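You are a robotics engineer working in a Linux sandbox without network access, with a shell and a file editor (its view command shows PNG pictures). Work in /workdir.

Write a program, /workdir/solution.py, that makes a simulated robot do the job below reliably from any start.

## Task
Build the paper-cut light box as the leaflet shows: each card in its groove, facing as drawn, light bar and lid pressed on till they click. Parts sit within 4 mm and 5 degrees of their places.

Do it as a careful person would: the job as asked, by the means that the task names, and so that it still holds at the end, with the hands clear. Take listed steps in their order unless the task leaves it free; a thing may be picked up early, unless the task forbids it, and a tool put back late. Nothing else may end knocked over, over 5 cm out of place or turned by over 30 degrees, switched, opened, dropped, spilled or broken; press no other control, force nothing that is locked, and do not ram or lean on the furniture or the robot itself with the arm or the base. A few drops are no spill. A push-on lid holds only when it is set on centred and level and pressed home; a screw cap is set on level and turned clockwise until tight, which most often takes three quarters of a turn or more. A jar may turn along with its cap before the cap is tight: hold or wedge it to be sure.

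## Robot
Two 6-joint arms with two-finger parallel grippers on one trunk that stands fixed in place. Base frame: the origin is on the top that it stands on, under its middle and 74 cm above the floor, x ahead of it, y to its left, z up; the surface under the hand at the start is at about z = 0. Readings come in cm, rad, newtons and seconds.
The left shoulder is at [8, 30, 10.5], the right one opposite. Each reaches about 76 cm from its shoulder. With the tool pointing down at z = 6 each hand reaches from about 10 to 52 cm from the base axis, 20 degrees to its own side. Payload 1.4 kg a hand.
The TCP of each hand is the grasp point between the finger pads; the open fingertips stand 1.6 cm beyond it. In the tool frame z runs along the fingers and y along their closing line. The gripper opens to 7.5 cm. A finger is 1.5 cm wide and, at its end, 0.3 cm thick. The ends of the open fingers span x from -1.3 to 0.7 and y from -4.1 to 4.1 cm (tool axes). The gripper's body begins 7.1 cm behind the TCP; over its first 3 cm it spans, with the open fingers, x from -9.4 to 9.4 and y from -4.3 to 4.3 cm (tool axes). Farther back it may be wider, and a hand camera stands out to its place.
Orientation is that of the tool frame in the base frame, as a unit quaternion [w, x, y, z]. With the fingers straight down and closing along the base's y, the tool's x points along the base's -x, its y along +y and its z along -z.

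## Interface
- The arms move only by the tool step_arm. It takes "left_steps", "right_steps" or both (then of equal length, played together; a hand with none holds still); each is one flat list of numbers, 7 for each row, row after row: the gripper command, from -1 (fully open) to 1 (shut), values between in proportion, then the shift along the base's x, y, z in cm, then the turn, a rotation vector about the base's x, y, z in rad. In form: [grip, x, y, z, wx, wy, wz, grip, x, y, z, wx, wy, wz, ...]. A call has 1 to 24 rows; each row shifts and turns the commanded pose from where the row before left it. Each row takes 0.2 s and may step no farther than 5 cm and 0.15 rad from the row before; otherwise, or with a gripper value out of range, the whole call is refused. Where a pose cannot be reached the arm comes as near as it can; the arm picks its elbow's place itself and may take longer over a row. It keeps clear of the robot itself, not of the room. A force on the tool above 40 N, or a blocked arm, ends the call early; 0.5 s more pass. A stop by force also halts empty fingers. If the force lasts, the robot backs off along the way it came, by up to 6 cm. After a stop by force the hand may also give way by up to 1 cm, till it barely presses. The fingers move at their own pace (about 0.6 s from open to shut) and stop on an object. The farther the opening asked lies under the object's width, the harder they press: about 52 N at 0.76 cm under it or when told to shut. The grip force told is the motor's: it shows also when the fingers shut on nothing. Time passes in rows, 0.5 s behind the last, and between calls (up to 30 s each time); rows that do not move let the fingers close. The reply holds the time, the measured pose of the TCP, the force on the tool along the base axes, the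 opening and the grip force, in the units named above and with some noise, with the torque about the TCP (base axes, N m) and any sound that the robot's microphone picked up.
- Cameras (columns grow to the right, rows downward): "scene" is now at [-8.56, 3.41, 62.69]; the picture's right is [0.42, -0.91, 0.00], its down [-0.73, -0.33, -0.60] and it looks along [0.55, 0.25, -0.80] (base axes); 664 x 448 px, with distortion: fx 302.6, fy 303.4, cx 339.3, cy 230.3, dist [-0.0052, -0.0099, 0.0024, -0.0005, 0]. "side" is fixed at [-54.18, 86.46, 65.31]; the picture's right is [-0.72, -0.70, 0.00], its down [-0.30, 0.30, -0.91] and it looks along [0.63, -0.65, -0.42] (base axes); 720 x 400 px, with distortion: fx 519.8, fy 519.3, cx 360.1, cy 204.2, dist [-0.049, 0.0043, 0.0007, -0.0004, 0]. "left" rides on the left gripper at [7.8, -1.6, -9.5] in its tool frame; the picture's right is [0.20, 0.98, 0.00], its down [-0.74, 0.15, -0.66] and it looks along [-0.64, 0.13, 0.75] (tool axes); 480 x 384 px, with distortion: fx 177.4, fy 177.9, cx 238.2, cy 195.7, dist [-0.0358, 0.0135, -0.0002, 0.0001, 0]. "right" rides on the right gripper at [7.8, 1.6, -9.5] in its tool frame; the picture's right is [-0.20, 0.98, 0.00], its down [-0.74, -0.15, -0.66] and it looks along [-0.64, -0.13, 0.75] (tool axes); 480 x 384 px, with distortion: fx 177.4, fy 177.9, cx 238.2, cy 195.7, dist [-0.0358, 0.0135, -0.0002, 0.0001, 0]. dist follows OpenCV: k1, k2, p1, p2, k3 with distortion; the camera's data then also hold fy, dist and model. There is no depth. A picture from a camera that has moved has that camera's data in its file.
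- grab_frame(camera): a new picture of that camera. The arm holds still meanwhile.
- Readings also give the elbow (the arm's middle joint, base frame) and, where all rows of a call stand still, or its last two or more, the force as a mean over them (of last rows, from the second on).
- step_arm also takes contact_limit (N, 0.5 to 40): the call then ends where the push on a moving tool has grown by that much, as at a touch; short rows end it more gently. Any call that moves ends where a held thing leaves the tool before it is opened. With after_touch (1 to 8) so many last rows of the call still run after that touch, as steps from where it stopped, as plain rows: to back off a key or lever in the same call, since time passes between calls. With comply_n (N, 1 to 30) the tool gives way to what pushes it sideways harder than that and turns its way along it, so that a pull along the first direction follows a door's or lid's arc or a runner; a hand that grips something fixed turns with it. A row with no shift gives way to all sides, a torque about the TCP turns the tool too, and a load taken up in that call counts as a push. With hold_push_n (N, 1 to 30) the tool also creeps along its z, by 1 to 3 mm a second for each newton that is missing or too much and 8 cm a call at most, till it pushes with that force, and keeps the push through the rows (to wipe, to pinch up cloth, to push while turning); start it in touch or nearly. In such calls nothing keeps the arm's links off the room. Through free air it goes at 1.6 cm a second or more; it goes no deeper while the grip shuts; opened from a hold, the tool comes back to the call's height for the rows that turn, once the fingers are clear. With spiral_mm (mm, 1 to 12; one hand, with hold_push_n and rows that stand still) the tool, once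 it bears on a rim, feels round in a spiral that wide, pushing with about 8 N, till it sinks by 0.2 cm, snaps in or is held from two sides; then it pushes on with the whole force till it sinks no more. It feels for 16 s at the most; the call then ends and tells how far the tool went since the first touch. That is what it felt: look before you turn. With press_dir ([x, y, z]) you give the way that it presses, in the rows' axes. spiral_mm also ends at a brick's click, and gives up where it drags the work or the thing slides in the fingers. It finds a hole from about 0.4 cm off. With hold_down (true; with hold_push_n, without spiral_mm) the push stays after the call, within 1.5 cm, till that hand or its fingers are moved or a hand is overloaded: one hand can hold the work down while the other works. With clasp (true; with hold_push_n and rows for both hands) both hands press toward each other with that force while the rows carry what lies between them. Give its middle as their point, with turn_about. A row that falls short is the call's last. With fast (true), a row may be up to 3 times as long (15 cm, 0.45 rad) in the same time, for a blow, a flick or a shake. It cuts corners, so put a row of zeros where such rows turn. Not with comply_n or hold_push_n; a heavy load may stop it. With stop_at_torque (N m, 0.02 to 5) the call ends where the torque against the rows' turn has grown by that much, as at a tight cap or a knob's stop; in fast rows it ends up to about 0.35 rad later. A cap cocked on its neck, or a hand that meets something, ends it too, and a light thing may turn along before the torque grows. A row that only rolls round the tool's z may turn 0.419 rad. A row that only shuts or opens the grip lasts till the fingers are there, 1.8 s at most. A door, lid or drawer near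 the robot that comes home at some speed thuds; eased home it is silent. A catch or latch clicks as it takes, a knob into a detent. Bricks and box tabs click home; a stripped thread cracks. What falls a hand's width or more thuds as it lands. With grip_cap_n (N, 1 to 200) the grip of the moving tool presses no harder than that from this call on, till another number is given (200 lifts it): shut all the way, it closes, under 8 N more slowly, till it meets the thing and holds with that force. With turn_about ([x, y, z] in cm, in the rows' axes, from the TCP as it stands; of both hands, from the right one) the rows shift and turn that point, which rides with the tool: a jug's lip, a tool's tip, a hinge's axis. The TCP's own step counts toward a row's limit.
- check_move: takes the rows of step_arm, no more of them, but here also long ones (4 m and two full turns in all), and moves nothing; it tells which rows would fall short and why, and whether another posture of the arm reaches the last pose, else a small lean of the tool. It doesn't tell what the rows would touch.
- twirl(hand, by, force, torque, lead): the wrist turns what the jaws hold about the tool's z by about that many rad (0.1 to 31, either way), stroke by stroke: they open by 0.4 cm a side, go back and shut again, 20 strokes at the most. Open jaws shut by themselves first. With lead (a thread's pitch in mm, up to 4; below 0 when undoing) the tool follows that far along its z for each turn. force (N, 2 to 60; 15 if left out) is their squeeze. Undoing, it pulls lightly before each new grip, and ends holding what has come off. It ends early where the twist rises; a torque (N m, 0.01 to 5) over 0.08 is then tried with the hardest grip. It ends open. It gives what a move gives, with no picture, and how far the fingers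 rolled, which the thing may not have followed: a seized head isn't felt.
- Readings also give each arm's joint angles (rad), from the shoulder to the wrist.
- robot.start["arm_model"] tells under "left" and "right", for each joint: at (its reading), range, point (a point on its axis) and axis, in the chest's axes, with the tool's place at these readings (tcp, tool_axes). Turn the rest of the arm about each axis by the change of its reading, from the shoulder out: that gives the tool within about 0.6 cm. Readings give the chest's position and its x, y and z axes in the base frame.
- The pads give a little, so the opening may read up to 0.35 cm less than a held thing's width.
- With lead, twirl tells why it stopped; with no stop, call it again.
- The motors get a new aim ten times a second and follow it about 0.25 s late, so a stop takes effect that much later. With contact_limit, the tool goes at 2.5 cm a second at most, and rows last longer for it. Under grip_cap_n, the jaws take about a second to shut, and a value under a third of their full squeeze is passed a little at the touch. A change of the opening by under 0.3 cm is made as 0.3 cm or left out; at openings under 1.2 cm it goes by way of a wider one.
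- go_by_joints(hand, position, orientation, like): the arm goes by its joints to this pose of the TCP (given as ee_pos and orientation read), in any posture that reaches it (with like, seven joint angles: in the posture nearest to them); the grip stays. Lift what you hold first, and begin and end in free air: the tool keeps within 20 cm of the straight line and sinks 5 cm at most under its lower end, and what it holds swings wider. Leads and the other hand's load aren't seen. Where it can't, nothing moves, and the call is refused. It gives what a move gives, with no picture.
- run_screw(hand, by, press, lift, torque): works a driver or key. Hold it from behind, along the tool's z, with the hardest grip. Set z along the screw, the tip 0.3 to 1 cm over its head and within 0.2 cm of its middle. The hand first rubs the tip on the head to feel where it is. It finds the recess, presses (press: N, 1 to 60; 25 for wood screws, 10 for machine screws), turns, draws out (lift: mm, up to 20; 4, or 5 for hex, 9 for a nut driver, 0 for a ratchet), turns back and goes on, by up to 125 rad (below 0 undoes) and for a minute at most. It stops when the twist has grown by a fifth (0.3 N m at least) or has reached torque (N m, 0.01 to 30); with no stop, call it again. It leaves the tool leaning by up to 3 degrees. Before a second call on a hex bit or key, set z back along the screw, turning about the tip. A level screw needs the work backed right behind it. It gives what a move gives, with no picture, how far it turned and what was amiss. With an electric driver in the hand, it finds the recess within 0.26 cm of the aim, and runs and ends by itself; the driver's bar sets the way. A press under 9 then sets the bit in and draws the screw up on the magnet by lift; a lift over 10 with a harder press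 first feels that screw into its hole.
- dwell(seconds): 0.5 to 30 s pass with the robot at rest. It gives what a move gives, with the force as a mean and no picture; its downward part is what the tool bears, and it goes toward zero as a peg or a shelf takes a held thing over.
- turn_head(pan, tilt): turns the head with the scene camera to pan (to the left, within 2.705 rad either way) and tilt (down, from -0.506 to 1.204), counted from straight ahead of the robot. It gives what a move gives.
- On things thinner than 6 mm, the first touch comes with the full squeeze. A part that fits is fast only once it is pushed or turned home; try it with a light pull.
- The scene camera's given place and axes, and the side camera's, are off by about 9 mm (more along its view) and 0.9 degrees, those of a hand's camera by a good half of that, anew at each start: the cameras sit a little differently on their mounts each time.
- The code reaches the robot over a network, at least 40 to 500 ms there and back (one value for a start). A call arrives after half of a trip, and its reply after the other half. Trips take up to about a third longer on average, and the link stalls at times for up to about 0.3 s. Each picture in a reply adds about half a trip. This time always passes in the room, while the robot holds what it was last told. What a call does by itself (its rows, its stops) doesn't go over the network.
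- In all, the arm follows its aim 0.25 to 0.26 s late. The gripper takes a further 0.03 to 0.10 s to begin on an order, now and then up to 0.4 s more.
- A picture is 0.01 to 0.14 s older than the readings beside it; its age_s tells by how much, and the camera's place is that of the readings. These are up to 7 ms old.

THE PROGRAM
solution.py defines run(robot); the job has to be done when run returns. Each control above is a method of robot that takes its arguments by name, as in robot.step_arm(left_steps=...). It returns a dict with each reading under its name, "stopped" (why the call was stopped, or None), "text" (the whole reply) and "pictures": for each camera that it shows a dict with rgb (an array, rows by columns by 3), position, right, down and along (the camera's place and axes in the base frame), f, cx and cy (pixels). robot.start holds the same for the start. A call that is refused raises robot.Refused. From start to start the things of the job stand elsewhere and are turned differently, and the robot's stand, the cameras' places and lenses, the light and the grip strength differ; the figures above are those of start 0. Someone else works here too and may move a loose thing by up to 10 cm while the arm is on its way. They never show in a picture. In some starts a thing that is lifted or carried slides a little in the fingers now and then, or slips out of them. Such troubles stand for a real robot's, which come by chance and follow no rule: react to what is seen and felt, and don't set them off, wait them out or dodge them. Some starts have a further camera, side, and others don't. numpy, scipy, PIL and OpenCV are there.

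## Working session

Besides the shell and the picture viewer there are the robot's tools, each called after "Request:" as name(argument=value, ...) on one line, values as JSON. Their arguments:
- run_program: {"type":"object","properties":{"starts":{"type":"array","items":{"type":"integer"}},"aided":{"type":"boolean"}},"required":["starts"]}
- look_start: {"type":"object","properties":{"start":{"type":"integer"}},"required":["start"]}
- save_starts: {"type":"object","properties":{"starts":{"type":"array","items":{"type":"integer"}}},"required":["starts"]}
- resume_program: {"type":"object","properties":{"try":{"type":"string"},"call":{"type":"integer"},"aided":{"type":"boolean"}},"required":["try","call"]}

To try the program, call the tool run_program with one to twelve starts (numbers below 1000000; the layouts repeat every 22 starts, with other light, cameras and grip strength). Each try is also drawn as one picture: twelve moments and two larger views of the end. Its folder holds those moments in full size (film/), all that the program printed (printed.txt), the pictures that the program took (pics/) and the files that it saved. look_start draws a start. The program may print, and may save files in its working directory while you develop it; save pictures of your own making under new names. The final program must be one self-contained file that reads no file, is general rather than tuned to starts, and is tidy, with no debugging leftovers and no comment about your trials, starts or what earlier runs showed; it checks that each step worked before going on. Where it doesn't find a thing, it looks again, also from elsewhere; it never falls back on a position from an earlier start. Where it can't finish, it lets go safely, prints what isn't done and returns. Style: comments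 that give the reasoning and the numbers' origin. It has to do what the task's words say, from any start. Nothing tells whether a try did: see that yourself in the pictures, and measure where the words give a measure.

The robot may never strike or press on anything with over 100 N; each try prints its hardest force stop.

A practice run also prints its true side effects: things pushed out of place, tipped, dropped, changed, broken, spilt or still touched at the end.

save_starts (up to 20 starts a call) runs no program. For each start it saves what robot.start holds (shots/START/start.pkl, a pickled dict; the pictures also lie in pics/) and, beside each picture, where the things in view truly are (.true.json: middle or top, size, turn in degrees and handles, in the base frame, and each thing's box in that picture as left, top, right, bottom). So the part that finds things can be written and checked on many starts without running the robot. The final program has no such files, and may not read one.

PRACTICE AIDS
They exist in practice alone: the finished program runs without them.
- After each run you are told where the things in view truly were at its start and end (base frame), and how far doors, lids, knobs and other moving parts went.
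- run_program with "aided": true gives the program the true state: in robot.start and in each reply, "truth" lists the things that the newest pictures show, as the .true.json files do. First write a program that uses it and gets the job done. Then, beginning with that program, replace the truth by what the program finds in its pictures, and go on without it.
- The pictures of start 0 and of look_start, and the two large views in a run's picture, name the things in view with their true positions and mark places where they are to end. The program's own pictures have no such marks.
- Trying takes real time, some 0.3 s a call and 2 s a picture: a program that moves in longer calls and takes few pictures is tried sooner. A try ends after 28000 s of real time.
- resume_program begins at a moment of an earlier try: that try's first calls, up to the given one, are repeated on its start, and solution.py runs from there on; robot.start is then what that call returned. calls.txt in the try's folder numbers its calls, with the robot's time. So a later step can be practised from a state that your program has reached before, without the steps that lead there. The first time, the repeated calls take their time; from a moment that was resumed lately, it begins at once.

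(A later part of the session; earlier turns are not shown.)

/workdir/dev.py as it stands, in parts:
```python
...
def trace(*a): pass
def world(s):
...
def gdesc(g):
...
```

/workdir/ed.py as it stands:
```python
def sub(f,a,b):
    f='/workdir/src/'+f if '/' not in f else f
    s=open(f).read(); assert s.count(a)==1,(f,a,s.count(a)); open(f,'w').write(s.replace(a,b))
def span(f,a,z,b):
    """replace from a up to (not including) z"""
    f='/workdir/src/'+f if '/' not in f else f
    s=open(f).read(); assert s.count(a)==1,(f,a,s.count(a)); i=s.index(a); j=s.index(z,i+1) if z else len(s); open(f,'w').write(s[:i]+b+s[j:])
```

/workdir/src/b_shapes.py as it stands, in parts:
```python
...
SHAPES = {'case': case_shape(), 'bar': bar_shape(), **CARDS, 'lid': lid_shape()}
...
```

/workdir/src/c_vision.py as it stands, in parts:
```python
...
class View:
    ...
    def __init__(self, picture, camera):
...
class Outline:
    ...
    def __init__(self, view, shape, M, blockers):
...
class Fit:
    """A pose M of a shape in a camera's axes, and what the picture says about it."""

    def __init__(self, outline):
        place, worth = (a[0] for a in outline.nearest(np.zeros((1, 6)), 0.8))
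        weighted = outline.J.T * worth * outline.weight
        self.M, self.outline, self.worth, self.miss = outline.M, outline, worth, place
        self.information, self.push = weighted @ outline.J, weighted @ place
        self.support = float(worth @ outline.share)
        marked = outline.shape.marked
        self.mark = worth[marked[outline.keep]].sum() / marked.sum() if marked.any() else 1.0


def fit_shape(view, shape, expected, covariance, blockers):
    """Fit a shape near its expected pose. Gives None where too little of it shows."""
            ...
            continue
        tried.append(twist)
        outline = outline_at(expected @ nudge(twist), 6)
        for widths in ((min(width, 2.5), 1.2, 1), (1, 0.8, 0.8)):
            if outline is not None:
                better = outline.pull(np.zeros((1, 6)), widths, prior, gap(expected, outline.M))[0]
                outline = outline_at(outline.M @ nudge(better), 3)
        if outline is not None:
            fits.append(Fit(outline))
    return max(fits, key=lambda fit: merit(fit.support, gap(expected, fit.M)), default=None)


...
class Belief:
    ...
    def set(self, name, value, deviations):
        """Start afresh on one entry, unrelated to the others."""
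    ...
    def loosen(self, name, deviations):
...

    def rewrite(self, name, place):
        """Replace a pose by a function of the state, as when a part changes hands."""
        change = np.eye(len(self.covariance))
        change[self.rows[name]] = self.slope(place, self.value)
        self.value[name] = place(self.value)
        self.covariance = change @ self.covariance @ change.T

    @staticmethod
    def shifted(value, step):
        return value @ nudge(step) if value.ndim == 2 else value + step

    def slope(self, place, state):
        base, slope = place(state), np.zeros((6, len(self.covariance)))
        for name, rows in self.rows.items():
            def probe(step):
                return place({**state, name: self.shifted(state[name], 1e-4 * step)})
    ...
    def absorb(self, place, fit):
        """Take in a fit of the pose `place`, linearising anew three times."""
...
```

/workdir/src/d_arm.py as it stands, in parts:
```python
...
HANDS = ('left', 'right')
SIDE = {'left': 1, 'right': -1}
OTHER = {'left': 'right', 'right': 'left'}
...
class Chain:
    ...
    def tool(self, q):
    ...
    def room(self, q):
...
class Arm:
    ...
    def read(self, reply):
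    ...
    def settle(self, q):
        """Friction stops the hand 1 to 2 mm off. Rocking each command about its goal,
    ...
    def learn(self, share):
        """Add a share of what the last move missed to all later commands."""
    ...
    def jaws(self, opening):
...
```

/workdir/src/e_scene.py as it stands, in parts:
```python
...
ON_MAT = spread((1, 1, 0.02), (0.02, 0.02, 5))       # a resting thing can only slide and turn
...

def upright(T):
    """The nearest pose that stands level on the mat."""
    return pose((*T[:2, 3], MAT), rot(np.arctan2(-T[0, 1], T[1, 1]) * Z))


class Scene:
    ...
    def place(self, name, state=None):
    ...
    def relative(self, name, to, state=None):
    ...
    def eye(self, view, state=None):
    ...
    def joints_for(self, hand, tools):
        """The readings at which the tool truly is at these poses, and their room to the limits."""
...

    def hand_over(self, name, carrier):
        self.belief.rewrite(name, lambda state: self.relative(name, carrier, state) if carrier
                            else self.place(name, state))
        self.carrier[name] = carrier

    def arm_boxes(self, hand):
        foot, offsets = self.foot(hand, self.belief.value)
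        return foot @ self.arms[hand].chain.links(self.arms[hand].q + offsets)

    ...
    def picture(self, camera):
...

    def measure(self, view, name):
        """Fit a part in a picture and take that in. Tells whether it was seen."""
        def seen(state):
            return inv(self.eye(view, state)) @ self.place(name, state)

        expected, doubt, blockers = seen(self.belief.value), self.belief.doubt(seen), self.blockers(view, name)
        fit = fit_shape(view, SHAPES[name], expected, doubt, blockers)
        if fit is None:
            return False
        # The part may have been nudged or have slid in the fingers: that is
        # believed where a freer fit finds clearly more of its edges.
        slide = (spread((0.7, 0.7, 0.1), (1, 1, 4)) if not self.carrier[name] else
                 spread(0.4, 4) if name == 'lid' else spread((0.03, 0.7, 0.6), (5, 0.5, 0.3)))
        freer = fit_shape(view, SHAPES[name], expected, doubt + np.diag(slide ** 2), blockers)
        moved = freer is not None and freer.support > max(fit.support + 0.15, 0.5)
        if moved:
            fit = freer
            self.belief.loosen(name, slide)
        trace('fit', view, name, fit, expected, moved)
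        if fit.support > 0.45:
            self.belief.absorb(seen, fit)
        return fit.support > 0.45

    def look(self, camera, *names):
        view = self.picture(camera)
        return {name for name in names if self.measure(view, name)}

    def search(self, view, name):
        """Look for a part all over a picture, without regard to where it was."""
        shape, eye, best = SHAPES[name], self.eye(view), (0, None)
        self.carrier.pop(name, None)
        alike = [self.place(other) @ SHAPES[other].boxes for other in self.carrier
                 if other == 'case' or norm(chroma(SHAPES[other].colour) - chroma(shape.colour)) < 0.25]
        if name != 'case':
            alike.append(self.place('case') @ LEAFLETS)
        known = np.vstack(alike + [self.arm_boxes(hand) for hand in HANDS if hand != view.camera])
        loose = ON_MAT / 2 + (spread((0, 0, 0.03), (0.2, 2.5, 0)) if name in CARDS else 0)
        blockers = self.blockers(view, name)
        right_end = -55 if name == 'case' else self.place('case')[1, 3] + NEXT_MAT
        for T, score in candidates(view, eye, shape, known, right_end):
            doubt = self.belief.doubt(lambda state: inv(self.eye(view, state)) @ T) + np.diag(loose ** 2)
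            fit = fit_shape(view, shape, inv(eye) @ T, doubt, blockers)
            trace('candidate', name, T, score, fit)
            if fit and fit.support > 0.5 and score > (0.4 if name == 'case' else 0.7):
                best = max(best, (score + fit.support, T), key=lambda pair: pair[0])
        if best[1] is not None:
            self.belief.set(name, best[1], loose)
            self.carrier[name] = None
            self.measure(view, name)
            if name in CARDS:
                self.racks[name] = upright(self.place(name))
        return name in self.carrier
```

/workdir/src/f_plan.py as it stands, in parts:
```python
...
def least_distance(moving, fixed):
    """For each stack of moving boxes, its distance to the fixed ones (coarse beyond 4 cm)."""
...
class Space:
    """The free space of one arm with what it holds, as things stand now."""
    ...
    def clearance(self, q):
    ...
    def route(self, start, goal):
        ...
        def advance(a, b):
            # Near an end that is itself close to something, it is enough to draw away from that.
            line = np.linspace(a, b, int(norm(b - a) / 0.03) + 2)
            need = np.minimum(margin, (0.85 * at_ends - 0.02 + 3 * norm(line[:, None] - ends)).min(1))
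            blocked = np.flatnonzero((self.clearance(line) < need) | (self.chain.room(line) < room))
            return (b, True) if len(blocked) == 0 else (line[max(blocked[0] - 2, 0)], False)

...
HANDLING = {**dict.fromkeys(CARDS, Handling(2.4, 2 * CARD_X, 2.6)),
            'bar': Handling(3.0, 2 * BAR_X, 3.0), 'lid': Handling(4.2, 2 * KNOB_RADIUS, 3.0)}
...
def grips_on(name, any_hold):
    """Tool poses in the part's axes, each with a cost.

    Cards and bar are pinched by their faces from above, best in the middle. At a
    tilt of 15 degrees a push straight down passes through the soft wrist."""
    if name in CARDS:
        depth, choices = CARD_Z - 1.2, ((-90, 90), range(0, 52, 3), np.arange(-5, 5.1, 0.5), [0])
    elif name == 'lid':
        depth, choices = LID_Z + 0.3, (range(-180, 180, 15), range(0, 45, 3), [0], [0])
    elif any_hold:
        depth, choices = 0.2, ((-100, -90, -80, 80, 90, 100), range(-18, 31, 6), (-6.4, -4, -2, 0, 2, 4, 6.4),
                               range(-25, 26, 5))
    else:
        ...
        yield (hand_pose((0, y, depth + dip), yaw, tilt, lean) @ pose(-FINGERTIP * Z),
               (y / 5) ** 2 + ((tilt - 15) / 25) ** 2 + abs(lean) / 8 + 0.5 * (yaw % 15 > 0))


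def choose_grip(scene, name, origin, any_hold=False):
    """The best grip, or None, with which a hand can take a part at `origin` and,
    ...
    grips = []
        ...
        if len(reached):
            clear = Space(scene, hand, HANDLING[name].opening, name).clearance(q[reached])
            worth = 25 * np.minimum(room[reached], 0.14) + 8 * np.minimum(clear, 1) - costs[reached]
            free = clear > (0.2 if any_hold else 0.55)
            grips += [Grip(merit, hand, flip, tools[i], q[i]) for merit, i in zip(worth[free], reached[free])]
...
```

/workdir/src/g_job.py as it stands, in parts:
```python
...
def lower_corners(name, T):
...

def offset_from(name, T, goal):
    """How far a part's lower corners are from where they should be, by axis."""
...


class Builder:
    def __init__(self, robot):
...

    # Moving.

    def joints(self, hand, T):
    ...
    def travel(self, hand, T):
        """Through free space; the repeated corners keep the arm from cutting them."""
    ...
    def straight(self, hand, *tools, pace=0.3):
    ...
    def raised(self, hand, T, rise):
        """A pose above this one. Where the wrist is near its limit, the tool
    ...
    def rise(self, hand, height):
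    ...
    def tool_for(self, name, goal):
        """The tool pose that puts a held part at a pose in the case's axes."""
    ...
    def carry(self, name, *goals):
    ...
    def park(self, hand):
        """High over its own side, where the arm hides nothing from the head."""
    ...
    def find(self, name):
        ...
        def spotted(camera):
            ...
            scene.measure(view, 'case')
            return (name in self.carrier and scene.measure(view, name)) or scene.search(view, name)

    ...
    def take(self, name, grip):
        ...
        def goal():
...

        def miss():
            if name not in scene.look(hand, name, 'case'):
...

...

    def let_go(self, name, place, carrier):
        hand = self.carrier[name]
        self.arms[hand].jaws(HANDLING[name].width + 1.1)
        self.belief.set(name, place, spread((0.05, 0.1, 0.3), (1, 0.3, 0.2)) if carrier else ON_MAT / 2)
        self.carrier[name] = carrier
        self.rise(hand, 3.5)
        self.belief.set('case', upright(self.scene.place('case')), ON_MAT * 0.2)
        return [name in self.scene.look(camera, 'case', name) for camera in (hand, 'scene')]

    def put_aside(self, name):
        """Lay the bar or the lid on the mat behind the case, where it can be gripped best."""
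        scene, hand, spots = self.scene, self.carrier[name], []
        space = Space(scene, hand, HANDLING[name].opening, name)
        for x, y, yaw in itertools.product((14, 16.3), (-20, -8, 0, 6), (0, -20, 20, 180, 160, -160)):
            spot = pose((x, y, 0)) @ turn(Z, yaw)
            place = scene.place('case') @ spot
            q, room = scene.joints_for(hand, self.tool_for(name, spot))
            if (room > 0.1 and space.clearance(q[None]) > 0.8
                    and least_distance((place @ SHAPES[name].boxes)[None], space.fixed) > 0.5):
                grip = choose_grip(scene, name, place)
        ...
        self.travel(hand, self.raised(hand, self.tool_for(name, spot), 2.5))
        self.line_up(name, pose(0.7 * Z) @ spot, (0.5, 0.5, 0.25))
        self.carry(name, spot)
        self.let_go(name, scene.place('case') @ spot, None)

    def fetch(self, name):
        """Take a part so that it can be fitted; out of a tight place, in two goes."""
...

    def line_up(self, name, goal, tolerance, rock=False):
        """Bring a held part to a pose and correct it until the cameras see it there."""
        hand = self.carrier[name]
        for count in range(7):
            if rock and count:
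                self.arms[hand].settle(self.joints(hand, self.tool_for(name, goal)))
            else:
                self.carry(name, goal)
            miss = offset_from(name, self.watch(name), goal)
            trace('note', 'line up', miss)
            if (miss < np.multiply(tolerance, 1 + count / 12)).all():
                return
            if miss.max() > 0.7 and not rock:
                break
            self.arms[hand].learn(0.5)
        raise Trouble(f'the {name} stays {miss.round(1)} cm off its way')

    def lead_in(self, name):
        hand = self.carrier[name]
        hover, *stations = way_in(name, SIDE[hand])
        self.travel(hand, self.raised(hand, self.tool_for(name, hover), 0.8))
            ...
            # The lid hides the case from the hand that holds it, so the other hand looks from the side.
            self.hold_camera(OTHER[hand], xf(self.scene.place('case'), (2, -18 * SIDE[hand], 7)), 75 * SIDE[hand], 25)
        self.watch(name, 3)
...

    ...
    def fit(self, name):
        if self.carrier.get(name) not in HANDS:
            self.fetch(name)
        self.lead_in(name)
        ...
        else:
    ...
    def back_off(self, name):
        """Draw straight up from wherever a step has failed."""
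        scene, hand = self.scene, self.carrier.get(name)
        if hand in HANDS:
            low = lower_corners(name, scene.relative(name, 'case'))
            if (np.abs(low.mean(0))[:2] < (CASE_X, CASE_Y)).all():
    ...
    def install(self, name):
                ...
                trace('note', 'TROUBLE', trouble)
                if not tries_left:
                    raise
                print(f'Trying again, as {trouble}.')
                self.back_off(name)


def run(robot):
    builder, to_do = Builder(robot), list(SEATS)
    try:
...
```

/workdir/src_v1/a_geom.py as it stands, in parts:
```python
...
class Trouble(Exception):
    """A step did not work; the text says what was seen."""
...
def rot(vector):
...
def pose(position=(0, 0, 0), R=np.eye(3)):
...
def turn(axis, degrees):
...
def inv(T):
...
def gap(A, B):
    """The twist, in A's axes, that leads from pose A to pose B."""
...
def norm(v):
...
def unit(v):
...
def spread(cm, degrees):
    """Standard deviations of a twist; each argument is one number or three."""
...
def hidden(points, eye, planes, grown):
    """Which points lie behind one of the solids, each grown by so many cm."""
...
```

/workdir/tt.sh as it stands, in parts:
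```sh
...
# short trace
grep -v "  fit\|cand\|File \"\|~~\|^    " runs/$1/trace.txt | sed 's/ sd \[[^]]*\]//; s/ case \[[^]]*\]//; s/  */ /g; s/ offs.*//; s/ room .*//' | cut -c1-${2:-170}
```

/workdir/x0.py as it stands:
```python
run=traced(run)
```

```bash
cd /workdir && grep MOVED runs/015_*/trace.txt | sed 's/runs.015_start//; s/.trace.txt//; s/  */ /g' | cut -c1-100; grep "^\[\(39[5-9]\|40[0-9]\) " runs/015_start6/trace.txt | grep fit | sed 's/  */ /g' | cut -c1-100;  python3 show.py 015 3 560 6:399f 6:400 6:401f 6:403f 6:404 6:405f
```

```text
11:[6 10s] fit scene fir 0.80 163 [ 0.24 0.01 -0.02 -0.62 -1.56 -0.86] MOVED
12:[30 85s] fit left case 0.68 32 [ 0.08 0.23 0.04 0.49 -0.86 -0.23] MOVED
13:[438 650s] fit scene case 0.76 114 [ 0.24 0.06 0.08 -0.71 1.78 -0.41] MOVED
13:[439 650s] fit right lid 0.77 98 [0.4 0.11 0.58 0.71 0.29 0.3 ] MOVED
13:[441 653s] fit left lid 0.87 224 [-0.29 -0.08 -0.62 -0.72 -0.3 -0.32] MOVED
13:[443 653s] fit right lid 0.57 110 [0.12 0.03 0.85 0.61 1.27 0.33] MOVED
13:[445 659s] fit left lid 0.86 224 [ 0.03 -0.02 -0.79 -0.84 -0.61 -1.32] MOVED
13:[447 659s] fit right lid 0.65 108 [ 0.07 -0.01 0.76 0.84 0.86 1.29] MOVED
13:[449 665s] fit left lid 0.86 224 [ 0.04 0.04 -0.73 -0.78 -0.88 -2. ] MOVED
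13:[451 665s] fit right lid 0.63 109 [-0.01 0.02 0.8 0.61 1.63 0.9 ] MOVED
13:[453 671s] fit left lid 0.85 224 [ 0.08 -0.03 -0.74 -0.68 -1.19 -1.08] MOVED
13:[455 671s] fit right lid 0.67 107 [0.04 0.01 0.8 0.53 1.93 0.51] MOVED
13:[457 677s] fit left lid 0.87 224 [ 0.04 -0.01 -0.75 -0.72 -1.31 -0.7 ] MOVED
13:[459 677s] fit right case 0.65 61 [ 0.09 0.03 0. -0.23 -1.32 0.54] MOVED
13:[459 677s] fit right lid 0.54 106 [ 0.48 0.09 0.68 -0.48 2. -3.52] MOVED
13:[461 684s] fit left lid 0.85 207 [-0.4 -0.19 -0.67 0.45 -1.93 3.64] MOVED
13:[463 684s] fit right lid 0.51 104 [ 0.09 0.1 0.41 -1.08 1.64 0.59] MOVED
13:[472 694s] fit scene case 0.79 121 [ 0.15 0.09 0.1 -0.92 1.63 0.64] MOVED
13:[475 697s] fit left case 0.72 26 [-0.26 -0.3 0.01 0.26 -0.39 -1.25] MOVED
13:[475 697s] fit left lid 0.83 225 [-0.03 0.02 0. -0.06 -0.53 -1.02] MOVED
13:[477 697s] fit right case 0.57 145 [-0.01 -0.07 -0.04 1.29 -3.78 1.85] MOVED
13:[480 703s] fit scene case 0.77 90 [ 0.42 0.3 0.05 -0.53 0.69 1.17] MOVED
14:[6 10s] fit scene bar 0.73 79 [-1.05 -0.08 -0.04 -0.37 -0.15 14.8 ] MOVED
6:[400 533s] fit scene case 0.82 40 [ 0.66 0.5 0.03 -0.1 0.75 1.91] MOVED
6:[418 551s] fit scene case 0.73 269 [-0.16 -0.08 -0.02 1.16 -0.74 -1.52] MOVED
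6:[426 559s] fit scene case 0.79 97 [ 0.73 0.47 -0.05 0.25 -0.92 -1.67] MOVED
6:[435 567s] fit right case 0.52 105 [-0.79 -0.83 -0.1 0.82 -0.91 -1.35] MOVED
6:[440 572s] fit scene case 0.87 51 [0.76 0.78 0.01 0.04 0.59 1.18] MOVED
6:[445 575s] fit right case 0.51 76 [-0.74 -0.83 0.33 -1.35 -0.98 -2.27] MOVED
6:[448 580s] fit scene case 0.75 113 [0.21 0.48 0.1 0.66 1.23 2.37] MOVED
6:[452 586s] fit scene case 0.78 97 [ 0.74 0.48 -0.08 0.33 -1.18 -1.47] MOVED
6:[467 602s] fit left lid 0.78 180 [-0.02 -0.01 -0. -0.42 0.95 -0.09] MOVED
6:[479 608s] fit left lid 0.79 181 [-0.04 -0.04 -0.02 -0.83 0.9 -0.23] MOVED
6:[483 610s] fit left lid 0.80 181 [-0.04 -0.05 0.01 -1.2 0.94 -0.03] MOVED
6:[487 612s] fit left lid 0.75 180 [-0.04 -0.04 -0. -1.2 1.06 -0.11] MOVED
7:[28 79s] fit left bar 0.68 88 [ 0.18 0.04 -0.48 5.03 -0.35 -9.71] MOVED
7:[432 612s] fit scene case 0.81 109 [ 0.43 0.25 0.05 -0.06 1.12 1. ] MOVED
7:[436 615s] fit scene case 0.71 155 [-0.03 0.14 0.13 0.01 1.93 1.73] MOVED
7:[437 615s] fit right case 0.63 77 [ 0.01 -0.41 0.28 -1.38 -3.07 -0.69] MOVED
7:[445 627s] fit right case 0.60 59 [ 0.14 -0.09 0.3 -1.6 -1.11 0.39] MOVED
9:[49 120s] fit scene bar 0.73 36 [ 0.02 -0.32 0.47 3.82 0.09 -0.03] MOVED
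[395 527s] fit left case 0.56 16 [ 0.01 -0.03 0.01 -0.06 -0.02 0.01] 
[395 527s] fit left lid 0.82 181 [-0. -0. 0.01 0.02 0.01 0.01] 
[396 527s] fit scene case 0.82 146 [ 0.01 0.02 -0. 0. -0. -0.03] 
[396 527s] fit scene lid 0.88 246 [ 0.04 0.02 0.02 0.01 -0.08 0.05] 
[397 527s] fit right case 0.42 162 [-0.31 0.22 0.2 0.28 -0.03 0.42] 
[397 527s] fit right lid 0.80 24 [-0.46 0.17 0.28 0.29 0.09 0.54] 
[399 533s] fit left case 0.43 22 [-0.01 0.03 -0.01 0.05 0.02 -0.01] 
[399 533s] fit left lid 0.82 181 [ 0. 0. -0.01 0.06 0.06 0.02] 
[400 533s] fit scene case 0.82 40 [ 0.66 0.5 0.03 -0.1 0.75 1.91] MOVED
[400 533s] fit scene lid 0.87 247 [-0.03 -0.04 -0.02 -0.03 -0.04 -0.04] 
[401 533s] fit right case 0.41 213 [-0.17 -0.24 -0.12 0.05 -0.18 -2.56] 
[401 533s] fit right lid 0.82 24 [-0.02 0. -0.02 0.01 0.1 0. ] 
[403 538s] fit left lid 0.79 181 [-0. 0.01 0.01 0.02 0.01 -0.01] 
[404 538s] fit scene case 0.65 111 [ 0.34 0.37 0. -0.24 0.18 4.25] 
[404 538s] fit scene lid 0.79 247 [-0.01 -0.03 -0.04 0.01 -0.04 -0.16] 
[405 538s] fit right case 0.21 210 [ 0.06 0.07 -0.12 0.27 0.07 0.19] 
[405 538s] fit right lid 0.83 26 [-0.02 0. 0.04 -0.01 0.07 -0.01] 
[407 544s] fit left case 0.55 17 [-0.05 -0.22 0.07 -0.45 0.28 -0.09] 
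[407 544s] fit left lid 0.80 181 [ 0. 0. -0. 0.11 0.05 0.04] 
[408 544s] fit scene case 0.67 139 [ 0.04 0.04 -0.01 -0.05 -0.03 0.22] 
[408 544s] fit scene lid 0.82 246 [ 0.08 -0.1 0.01 -0.07 -0.22 -0.17] 
[409 544s] fit right case 0.21 209 [ 0. 0.06 -0.11 0.54 0.24 0.01] 
[409 544s] fit right lid 0.84 29 [-0.01 0. 0.03 -0.01 -0.01 -0. ] 
```

View /workdir/v/a.png

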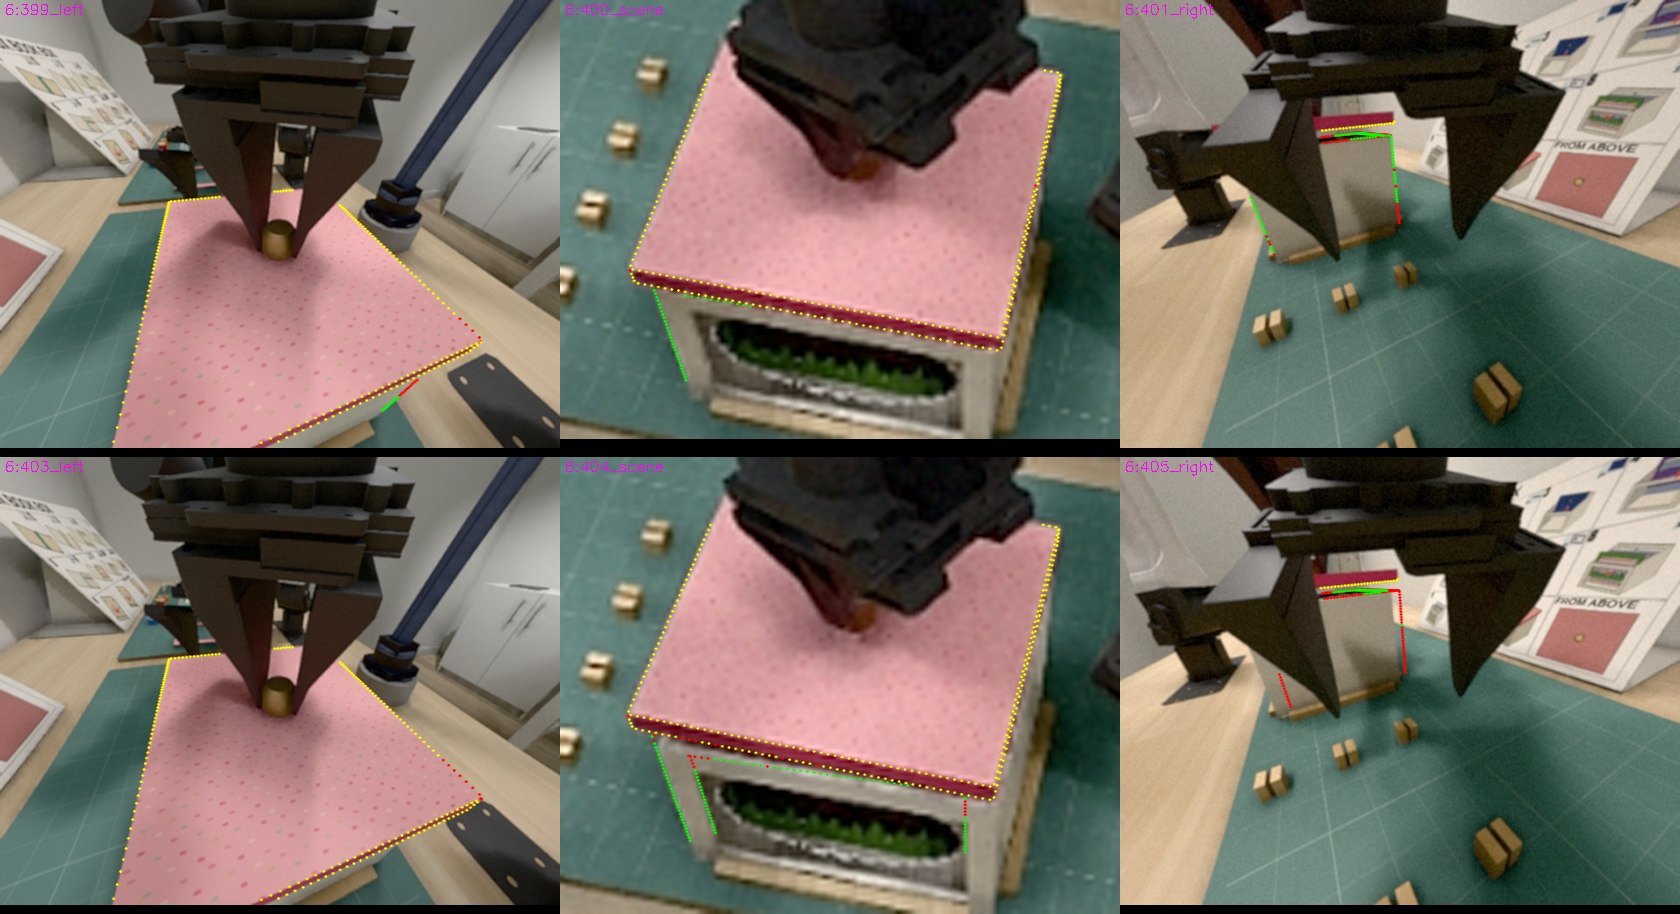

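```bash
cd /workdir && python3 - <<'E'
from ed import *
sub('c_vision.py',"    def __init__(self, outline):\n        place, worth","    def __init__(self, outline, expected_count):\n        place, worth")
sub('c_vision.py',"        self.support = float(worth @ outline.share)\n","""        # The share of the edges found. Points that this pose hides count as found by chance, which is 0.3.
        self.support = 0.3 + (worth @ outline.share - 0.3) * min(1, len(worth) / expected_count)
""")
sub('c_vision.py',"fits.append(Fit(outline))","fits.append(Fit(outline, len(wide.keep)))")
span('c_vision.py',"    def rewrite(self","    @staticmethod","")
span('e_scene.py',"    def hand_over","    def arm_boxes","")
span('e_scene.py',"    def measure(self","    def search",'''    def measure(self, view, name):
        """Fit a part in a picture and take that in. Tells whether it is there, or None if it is hidden."""
        def seen(state):
            return inv(self.eye(view, state)) @ self.place(name, state)

        shape, carrier = SHAPES[name], self.carrier[name]
        expected, doubt, blockers = seen(self.belief.value), self.belief.doubt(seen), self.blockers(view, name)
        fit = fit_shape(view, shape, expected, doubt, blockers)
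        if fit is None:
            return None
        # The part may have been nudged or have slid in the fingers: that is believed where, in a
        # good view (which shows 0.3 to 0.6 of the edges), a freer fit finds clearly more of them.
        good_view, moved = len(fit.worth) > 0.22 * len(shape.point), False
        if good_view and (carrier not in HANDS or carrier == view.camera):
            slide = slide_of(name) if carrier else spread((0.7, 0.7, 0.1), (1, 1, 4))
            freer = fit_shape(view, shape, expected, doubt + np.diag(slide ** 2), blockers)
            if freer and freer.support > max(fit.support + 0.12, 0.45):
                fit, moved = freer, True
                self.belief.loosen(name, slide)
        trace('fit', view, name, fit, expected, moved)
        if fit.support > (0.35 if carrier == view.camera else 0.42):
            self.belief.absorb(seen, fit)
            return True
        return False if good_view else None

    def look(self, camera, *names):
        view = self.picture(camera)
        return {name: self.measure(view, name) for name in names}

''')
sub('e_scene.py',"def upright(T):",'''def slide_of(name):
    """How a part can shift between the pads or in its seat: cards and bar in their plane, the lid on its round knob."""
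    return spread(0.4, 4) if name == 'lid' else spread((0.03, 0.7, 0.6), (5, 0.5, 0.3))


def upright(T):''')
sub('e_scene.py',"fit.support > 0.5 and score","fit.support > 0.47 and fit.mark > 0.7 and score")
sub('f_plan.py',"(0.85 * at_ends - 0.02 +","(at_ends - 0.15 * abs(at_ends) - 0.02 +")
E
python3 - <<'E'
exec(open('/workdir/dev.py').read())
print({n:len(s.point) for n,s in SHAPES.items()})
import re,collections
c=collections.defaultdict(list)
for f in glob.glob('/workdir/runs/015_*/trace.txt'):
    L=open(f).read().split('\n')
    for i,l in enumerate(L):
        m=re.search(r'\] held (\w+)',l)
        if m:
            n=m[1]; c[n+' op'].append((float(l.split()[-1]),0))
            for k in L[i-6:i]:
                x=re.search(r'fit (left|right) %s (\S+) (\d+)'%n,k)
                if x: c[n].append((float(x[2]),int(x[3])/len(SHAPES[n].point))); break
for n,v in sorted(c.items()): v=np.array(v); print(n,len(v),np.percentile(v[:,0],[0,5,50,100]),np.percentile(v[:,1],[0,5,50,100]))
E
```

```text
{'case': 1198, 'bar': 244, 'sky': 324, 'hill': 440, 'fir': 440, 'tree': 424, 'owl': 504, 'grass': 492, 'mount': 324, 'lid': 416}
bar 74 [0.46 0.49 0.57 0.84] [0.27 0.3  0.38 0.67]
bar op 74 [1.46 1.46 1.51 1.55] [0. 0. 0. 0.]
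fir 35 [0.48 0.54 0.64 0.73] [0.11 0.15 0.31 0.48]
fir op 35 [0.09 0.09 0.1  0.11] [0. 0. 0. 0.]
grass 39 [0.55 0.57 0.61 0.73] [0.16 0.19 0.31 0.36]
grass op 39 [0.1  0.1  0.11 0.12] [0. 0. 0. 0.]
hill 171 [0.54 0.58 0.71 0.78] [0.11 0.24 0.32 0.48]
hill op 171 [0.1  0.1  0.11 0.12] [0. 0. 0. 0.]
lid 51 [0.65 0.7  0.82 0.87] [0.21 0.43 0.44 0.54]
lid op 51 [1.85 1.85 1.86 1.9 ] [0. 0. 0. 0.]
mount 37 [0.56 0.57 0.73 0.92] [0.08 0.09 0.29 0.38]
mount op 37 [0.1  0.1  0.11 0.12] [0. 0. 0. 0.]
owl 35 [0.5  0.56 0.65 0.74] [0.15 0.16 0.33 0.49]
owl op 35 [0.1  0.1  0.11 0.12] [0. 0. 0. 0.]
sky 59 [0.64 0.66 0.72 0.82] [0.15 0.18 0.27 0.38]
sky op 59 [0.1  0.1  0.11 0.12] [0. 0. 0. 0.]
tree 31 [0.64 0.65 0.7  0.78] [0.18 0.19 0.24 0.39]
tree op 31 [0.07 0.07 0.09 0.11] [0. 0. 0. 0.]
```

```bash
cd /workdir && python3 - <<'E'
from ed import *
sub('e_scene.py',"0.22 * len","0.2 * len")
sub('g_job.py',"class Builder:",'''def pinched(name, T):
    """A part's pose in the tool's axes once the pads have centred it and, if it is flat, squared it."""
    axis = np.cross(T[:3, 0] * np.sign(T[1, 0]), Y) * (name != 'lid')
    T = pose(R=rot(unit(axis) * np.arcsin(norm(axis)))) @ T
    return pose(-T[1, 3] * Y) @ T


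class Builder:''')
sub('g_job.py',"(name in self.carrier and scene.measure(view, name)) or","(name in self.carrier and scene.measure(view, name) is not False) or")
span('g_job.py',"        def miss():","    def let_go",'''        def look():
            view = scene.picture(hand)
            if scene.measure(view, name) is False:
                scene.search(view, name)
                raise Trouble(f'the {name} is not where it was')
            scene.measure(view, 'case')
            trace('note', 'grasp miss', gap(scene.place(hand), goal()))

        self.park(OTHER[hand])
        arm.jaws(how.opening)
        self.travel(hand, self.raised(hand, goal(), how.rise))
        look()
        if Space(scene, hand, how.opening, name).clearance(self.joints(hand, goal())[None]) < 0.1:
            raise Trouble(f'seen from near, this grip on the {name} is not free')
        for height, tolerance in ((1.7, 0.3), (0, 0.25)):
            for _ in range(3):
                self.straight(hand, self.raised(hand, goal(), height) if height else goal())
                look()
                arm.learn(0.4)
                if norm((arm.chain.tool(arm.goal) - arm.chain.tool(arm.q))[:3, 3]) < tolerance:
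                    break
        held = pinched(name, scene.relative(name, hand) @ turn(Z, grip.flip))
        arm.jaws(how.width + 0.7)
        arm.jaws(0)
        trace('note', 'opening', arm.opening)
        self.belief.set(name, held, spread(0.2, 1.5) if name == 'lid' else spread((0.08, 0.2, 0.2), (2, 1.2, 1.2)))
        self.carrier[name] = hand
        self.rise(hand, how.rise)
        self.watch(name, 3)

    def holds(self, name):
        """Whether a part is still between the fingers; the pads take up half of a card's thickness."""
        hand = self.carrier.get(name)
        if hand in HANDS and self.arms[hand].opening < 0.2 * HANDLING[name].width:
            del self.carrier[name]
        return self.carrier.get(name) in HANDS

    def watch(self, name, slide=1.0):
        """Look at a held part and the case; gives the part's pose in the case's axes."""
        if not self.holds(name):
            raise Trouble(f'the {name} is not in the fingers')
        scene, hand = self.scene, self.carrier[name]
        self.belief.loosen(name, slide * spread((0.005, 0.04, 0.04), (0.3, 0.08, 0.08)))
        self.belief.loosen('case', ON_MAT * 0.02)
        if scene.look(hand, 'case', name)[name] is False:
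            self.belief.loosen(name, slide_of(name))
            if not scene.look(hand, name)[name]:
                raise Trouble(f'the {name} cannot be made out in the fingers')
        scene.look('scene', 'case', name)
        if name == 'lid':
            scene.look(OTHER[hand], name, 'case')
        trace('held', name)
        return scene.relative(name, 'case')

''')
span('g_job.py',"    def let_go","    def put_aside",'''    def let_go(self, name, place, carrier):
        hand = self.carrier[name]
        self.arms[hand].jaws(HANDLING[name].width + 1.1)
        self.belief.set(name, place, spread((0.05, 0.1, 0.6), (1.5, 0.3, 0.2)) if carrier else ON_MAT / 2)
        self.carrier[name] = carrier
        self.rise(hand, 3.5)
        self.belief.loosen('case', ON_MAT * 0.05)
        return [self.scene.look(camera, 'case', name)[name] for camera in (hand, 'scene')]

''')
sub('g_job.py',"""        self.line_up(name, pose(0.7 * Z) @ spot, (0.5, 0.5, 0.25))
""","""        self.line_up(name, pose(0.8 * Z) @ spot, (0.6, 0.6, 0.35))
""")
span('g_job.py',"    def line_up","    def lead_in",'''    def line_up(self, name, goal, tolerance, rock=False):
        """Bring a held part to a pose and correct it until the cameras see it there."""
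        arm, too_high = self.arms[self.carrier[name]], 0
        for count in range(7):
            if rock and count:
                arm.settle(self.joints(arm.hand, self.tool_for(name, goal)))
            else:
                self.carry(name, goal)
            miss = lower_corners(name, self.watch(name)) - lower_corners(name, goal)
            trace('note', 'line up', np.abs(miss).max(0), 'bias', arm.bias)
            if (np.abs(miss) < np.multiply(tolerance, 1 + count / 12)).all():
                return
            # A part that stays high has landed on something; that says nothing about the arm.
            if rock or miss[:, 2].max() < 0.5:
                arm.learn(0.5 if rock and count else 0.3)
            elif (too_high := too_high + 1) == 2:
                break
        raise Trouble(f'the {name} stays {np.abs(miss).max():.1f} cm off its way')

''')
span('g_job.py',"def offset_from","def pinched","")
sub('g_job.py',"(2, -18 * SIDE[hand], 7)), 75 * SIDE[hand], 25)","(2, -17 * SIDE[hand], 17)), 80 * SIDE[hand], 45)")
sub('g_job.py',"        if self.carrier.get(name) not in HANDS:\n            self.fetch(name)","        if not self.holds(name):\n            self.fetch(name)")
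sub('g_job.py',"""        scene, hand = self.scene, self.carrier.get(name)
        if hand in HANDS:
""","""        scene, hand = self.scene, self.carrier.get(name)
        if self.holds(name):
""")
sub('g_job.py',"""                if not tries_left:
                    raise
                print(f'Trying again, as {trouble}.')
                self.back_off(name)
""","""                self.back_off(name)
                if not tries_left:
                    raise
                print(f'Trying again, as {trouble}.')
""")
E
sed -i 's/ offs\.\*\/\/;/ offs.*\/\/; s\/ bias.*\/\/;/' tt.sh; cat tt.sh; cat > t32.py <<'E'
exec(open('dev.py').read())
for s in map(int,sys.argv[1:]):
    S=world(s); n='bar'
    if n not in S.carrier: print(s,'no truth'); continue
    g=choose_grip(S,n,S.place(n))
    if g: print(s,'direct',gdesc(g)); continue
    g=choose_grip(S,n,S.place(n),True); print(s,'any',gdesc(g),end=' ')
    if not g: print(); continue
    print('clear %.2f'%Space(S,g.hand,3,n).clearance(g.q[None])[0],end=' ')
    H=pinched(n,inv(g.tool)); S.belief.set(n,H,ON_MAT); S.carrier[n]=g.hand; sp=Space(S,g.hand,3,n); ok=[]
    for x,y,yaw in itertools.product((14,16.3),(-20,-8,0,6),(0,-20,20,180,160,-160)):
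        P=S.place('case')@pose((x,y,0))@turn(Z,yaw); q,room=S.joints_for(g.hand,P@inv(H))
        if room>.1 and sp.clearance(q[None])>.8 and least_distance((P@SHAPES[n].boxes)[None],sp.fixed)>.5: ok.append((x,y,yaw))
    print(len(ok),ok[:3])
E
python3 t32.py 1 3 7 8 9 11 15 17 18 19 20 21
```

```text
#!/bin/sh
# short trace
grep -v "  fit\|cand\|File \"\|~~\|^    " runs/$1/trace.txt | sed 's/ sd \[[^]]*\]//; s/ case \[[^]]*\]//; s/  */ /g; s/ offs.*//; s/ bias.*//; s/ room .*//' | cut -c1-${2:-170}
1 any left yaw 100 tilt 6 y 6.4 lean -20 worth 5.3 clear 0.82 12 [(14, 0, -20), (14, 0, 180), (14, 0, -160)]
3 any left yaw 90 tilt -6 y 0.0 lean 0 worth 10.8 clear 1.10 15 [(14, 0, 0), (14, 0, -20), (14, 0, 180)]
7 any right yaw 90 tilt 29 y -2.0 lean 0 worth 11.0 clear 1.21 9 [(14, 0, 0), (14, 0, 20), (14, 6, 0)]
8 any left yaw 90 tilt 0 y 2.0 lean -5 worth 10.4 clear 1.10 12 [(14, 0, 0), (14, 0, -20), (14, 0, 180)]
9 any left yaw 90 tilt -6 y 2.0 lean 0 worth 10.6 clear 1.10 15 [(14, 0, 0), (14, 0, -20), (14, 0, 180)]
11 any left yaw 80 tilt -12 y 6.4 lean 20 worth 0.1 clear 0.30 10 [(14, 0, -20), (14, 0, 180), (14, 6, 180)]
15 any left yaw 90 tilt 0 y 4.0 lean -5 worth 9.9 clear 1.12 13 [(14, 0, -20), (14, 0, 180), (14, 0, -160)]
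17 any left yaw 90 tilt -6 y 4.0 lean 0 worth 10.2 clear 1.10 12 [(14, 0, -20), (14, 0, 180), (14, 0, -160)]
18 any left yaw 80 tilt 6 y 2.0 lean 5 worth 10.1 clear 1.09 12 [(14, 0, 0), (14, 0, -20), (14, 0, 180)]
19 any left yaw 80 tilt 12 y 4.0 lean -10 worth 9.1 clear 1.02 12 [(14, 0, 0), (14, 0, -20), (14, 0, 180)]
20 any left yaw 90 tilt 12 y 6.4 lean -20 worth 6.5 clear 0.89 14 [(14, 0, -20), (14, 0, 180), (14, 0, -160)]
21 any left yaw -100 tilt 6 y 0.0 lean 0 worth 10.9 clear 1.04 10 [(14, 0, 0), (14, 0, 20), (14, 0, 160)]
```

```bash
cd /workdir && python3 - <<'E'
from ed import *
s=open('src/g_job.py').read(); i=s.index('def pinched'); j=s.index('class Builder'); P=s[i:j]; open('src/g_job.py','w').write(s[:i]+s[j:])
sub('f_plan.py',"def choose_grip(",P+"def choose_grip(")
sub('f_plan.py',"""            clear = Space(scene, hand, HANDLING[name].opening, name).clearance(q[reached])
            worth = 25 * np.minimum(room[reached], 0.14) + 8 * np.minimum(clear, 1) - costs[reached]
""","""            space = Space(scene, hand, HANDLING[name].opening, name)
            clear = space.clearance(q[reached])
            worth = 25 * np.minimum(room[reached], 0.14) + 8 * np.minimum(clear, 1) - costs[reached]
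            if any_hold:                            # a skew grip swings the bar, better not against something
                swung = np.array([origin @ T @ pinched(name, inv(T)) @ SHAPES[name].boxes for T in tools[reached]])
                worth += 3 * np.minimum(least_distance(swung, space.fixed[1:]), 0.4)
""")
sub('f_plan.py',"""((-100, -90, -80, 80, 90, 100), range(-18, 31, 6), (-6.4, -4, -2, 0, 2, 4, 6.4),
                               range(-25, 26, 5))""","""((*range(-100, -79, 5), *range(80, 101, 5)), range(-18, 31, 6),
                               (-6.4, -4, -2, 0, 2, 4, 6.4), range(-25, 26, 5))""")
sub('f_plan.py',"0.5 * (yaw % 15 > 0)","(name == 'bar') * abs(abs(yaw) - 90) / 15")
E
python3 t32.py 1 11 18 19 20; ./mk.sh x0.py
```

```text
1 any left yaw 90 tilt 18 y 6.4 lean -20 worth 5.6 clear 0.63 12 [(14, 0, -20), (14, 0, 180), (14, 0, -160)]
11 any left yaw 80 tilt -12 y 6.4 lean 20 worth 1.1 clear 0.30 10 [(14, 0, -20), (14, 0, 180), (14, 6, 180)]
18 any left yaw 90 tilt -6 y 2.0 lean 5 worth 11.2 clear 1.06 15 [(14, 0, 0), (14, 0, -20), (14, 0, 180)]
19 any left yaw 80 tilt 12 y 4.0 lean -10 worth 10.1 clear 1.02 12 [(14, 0, 0), (14, 0, -20), (14, 0, 180)]
20 any left yaw 90 tilt 12 y 6.4 lean -20 worth 7.7 clear 0.89 14 [(14, 0, -20), (14, 0, 180), (14, 0, -160)]
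```

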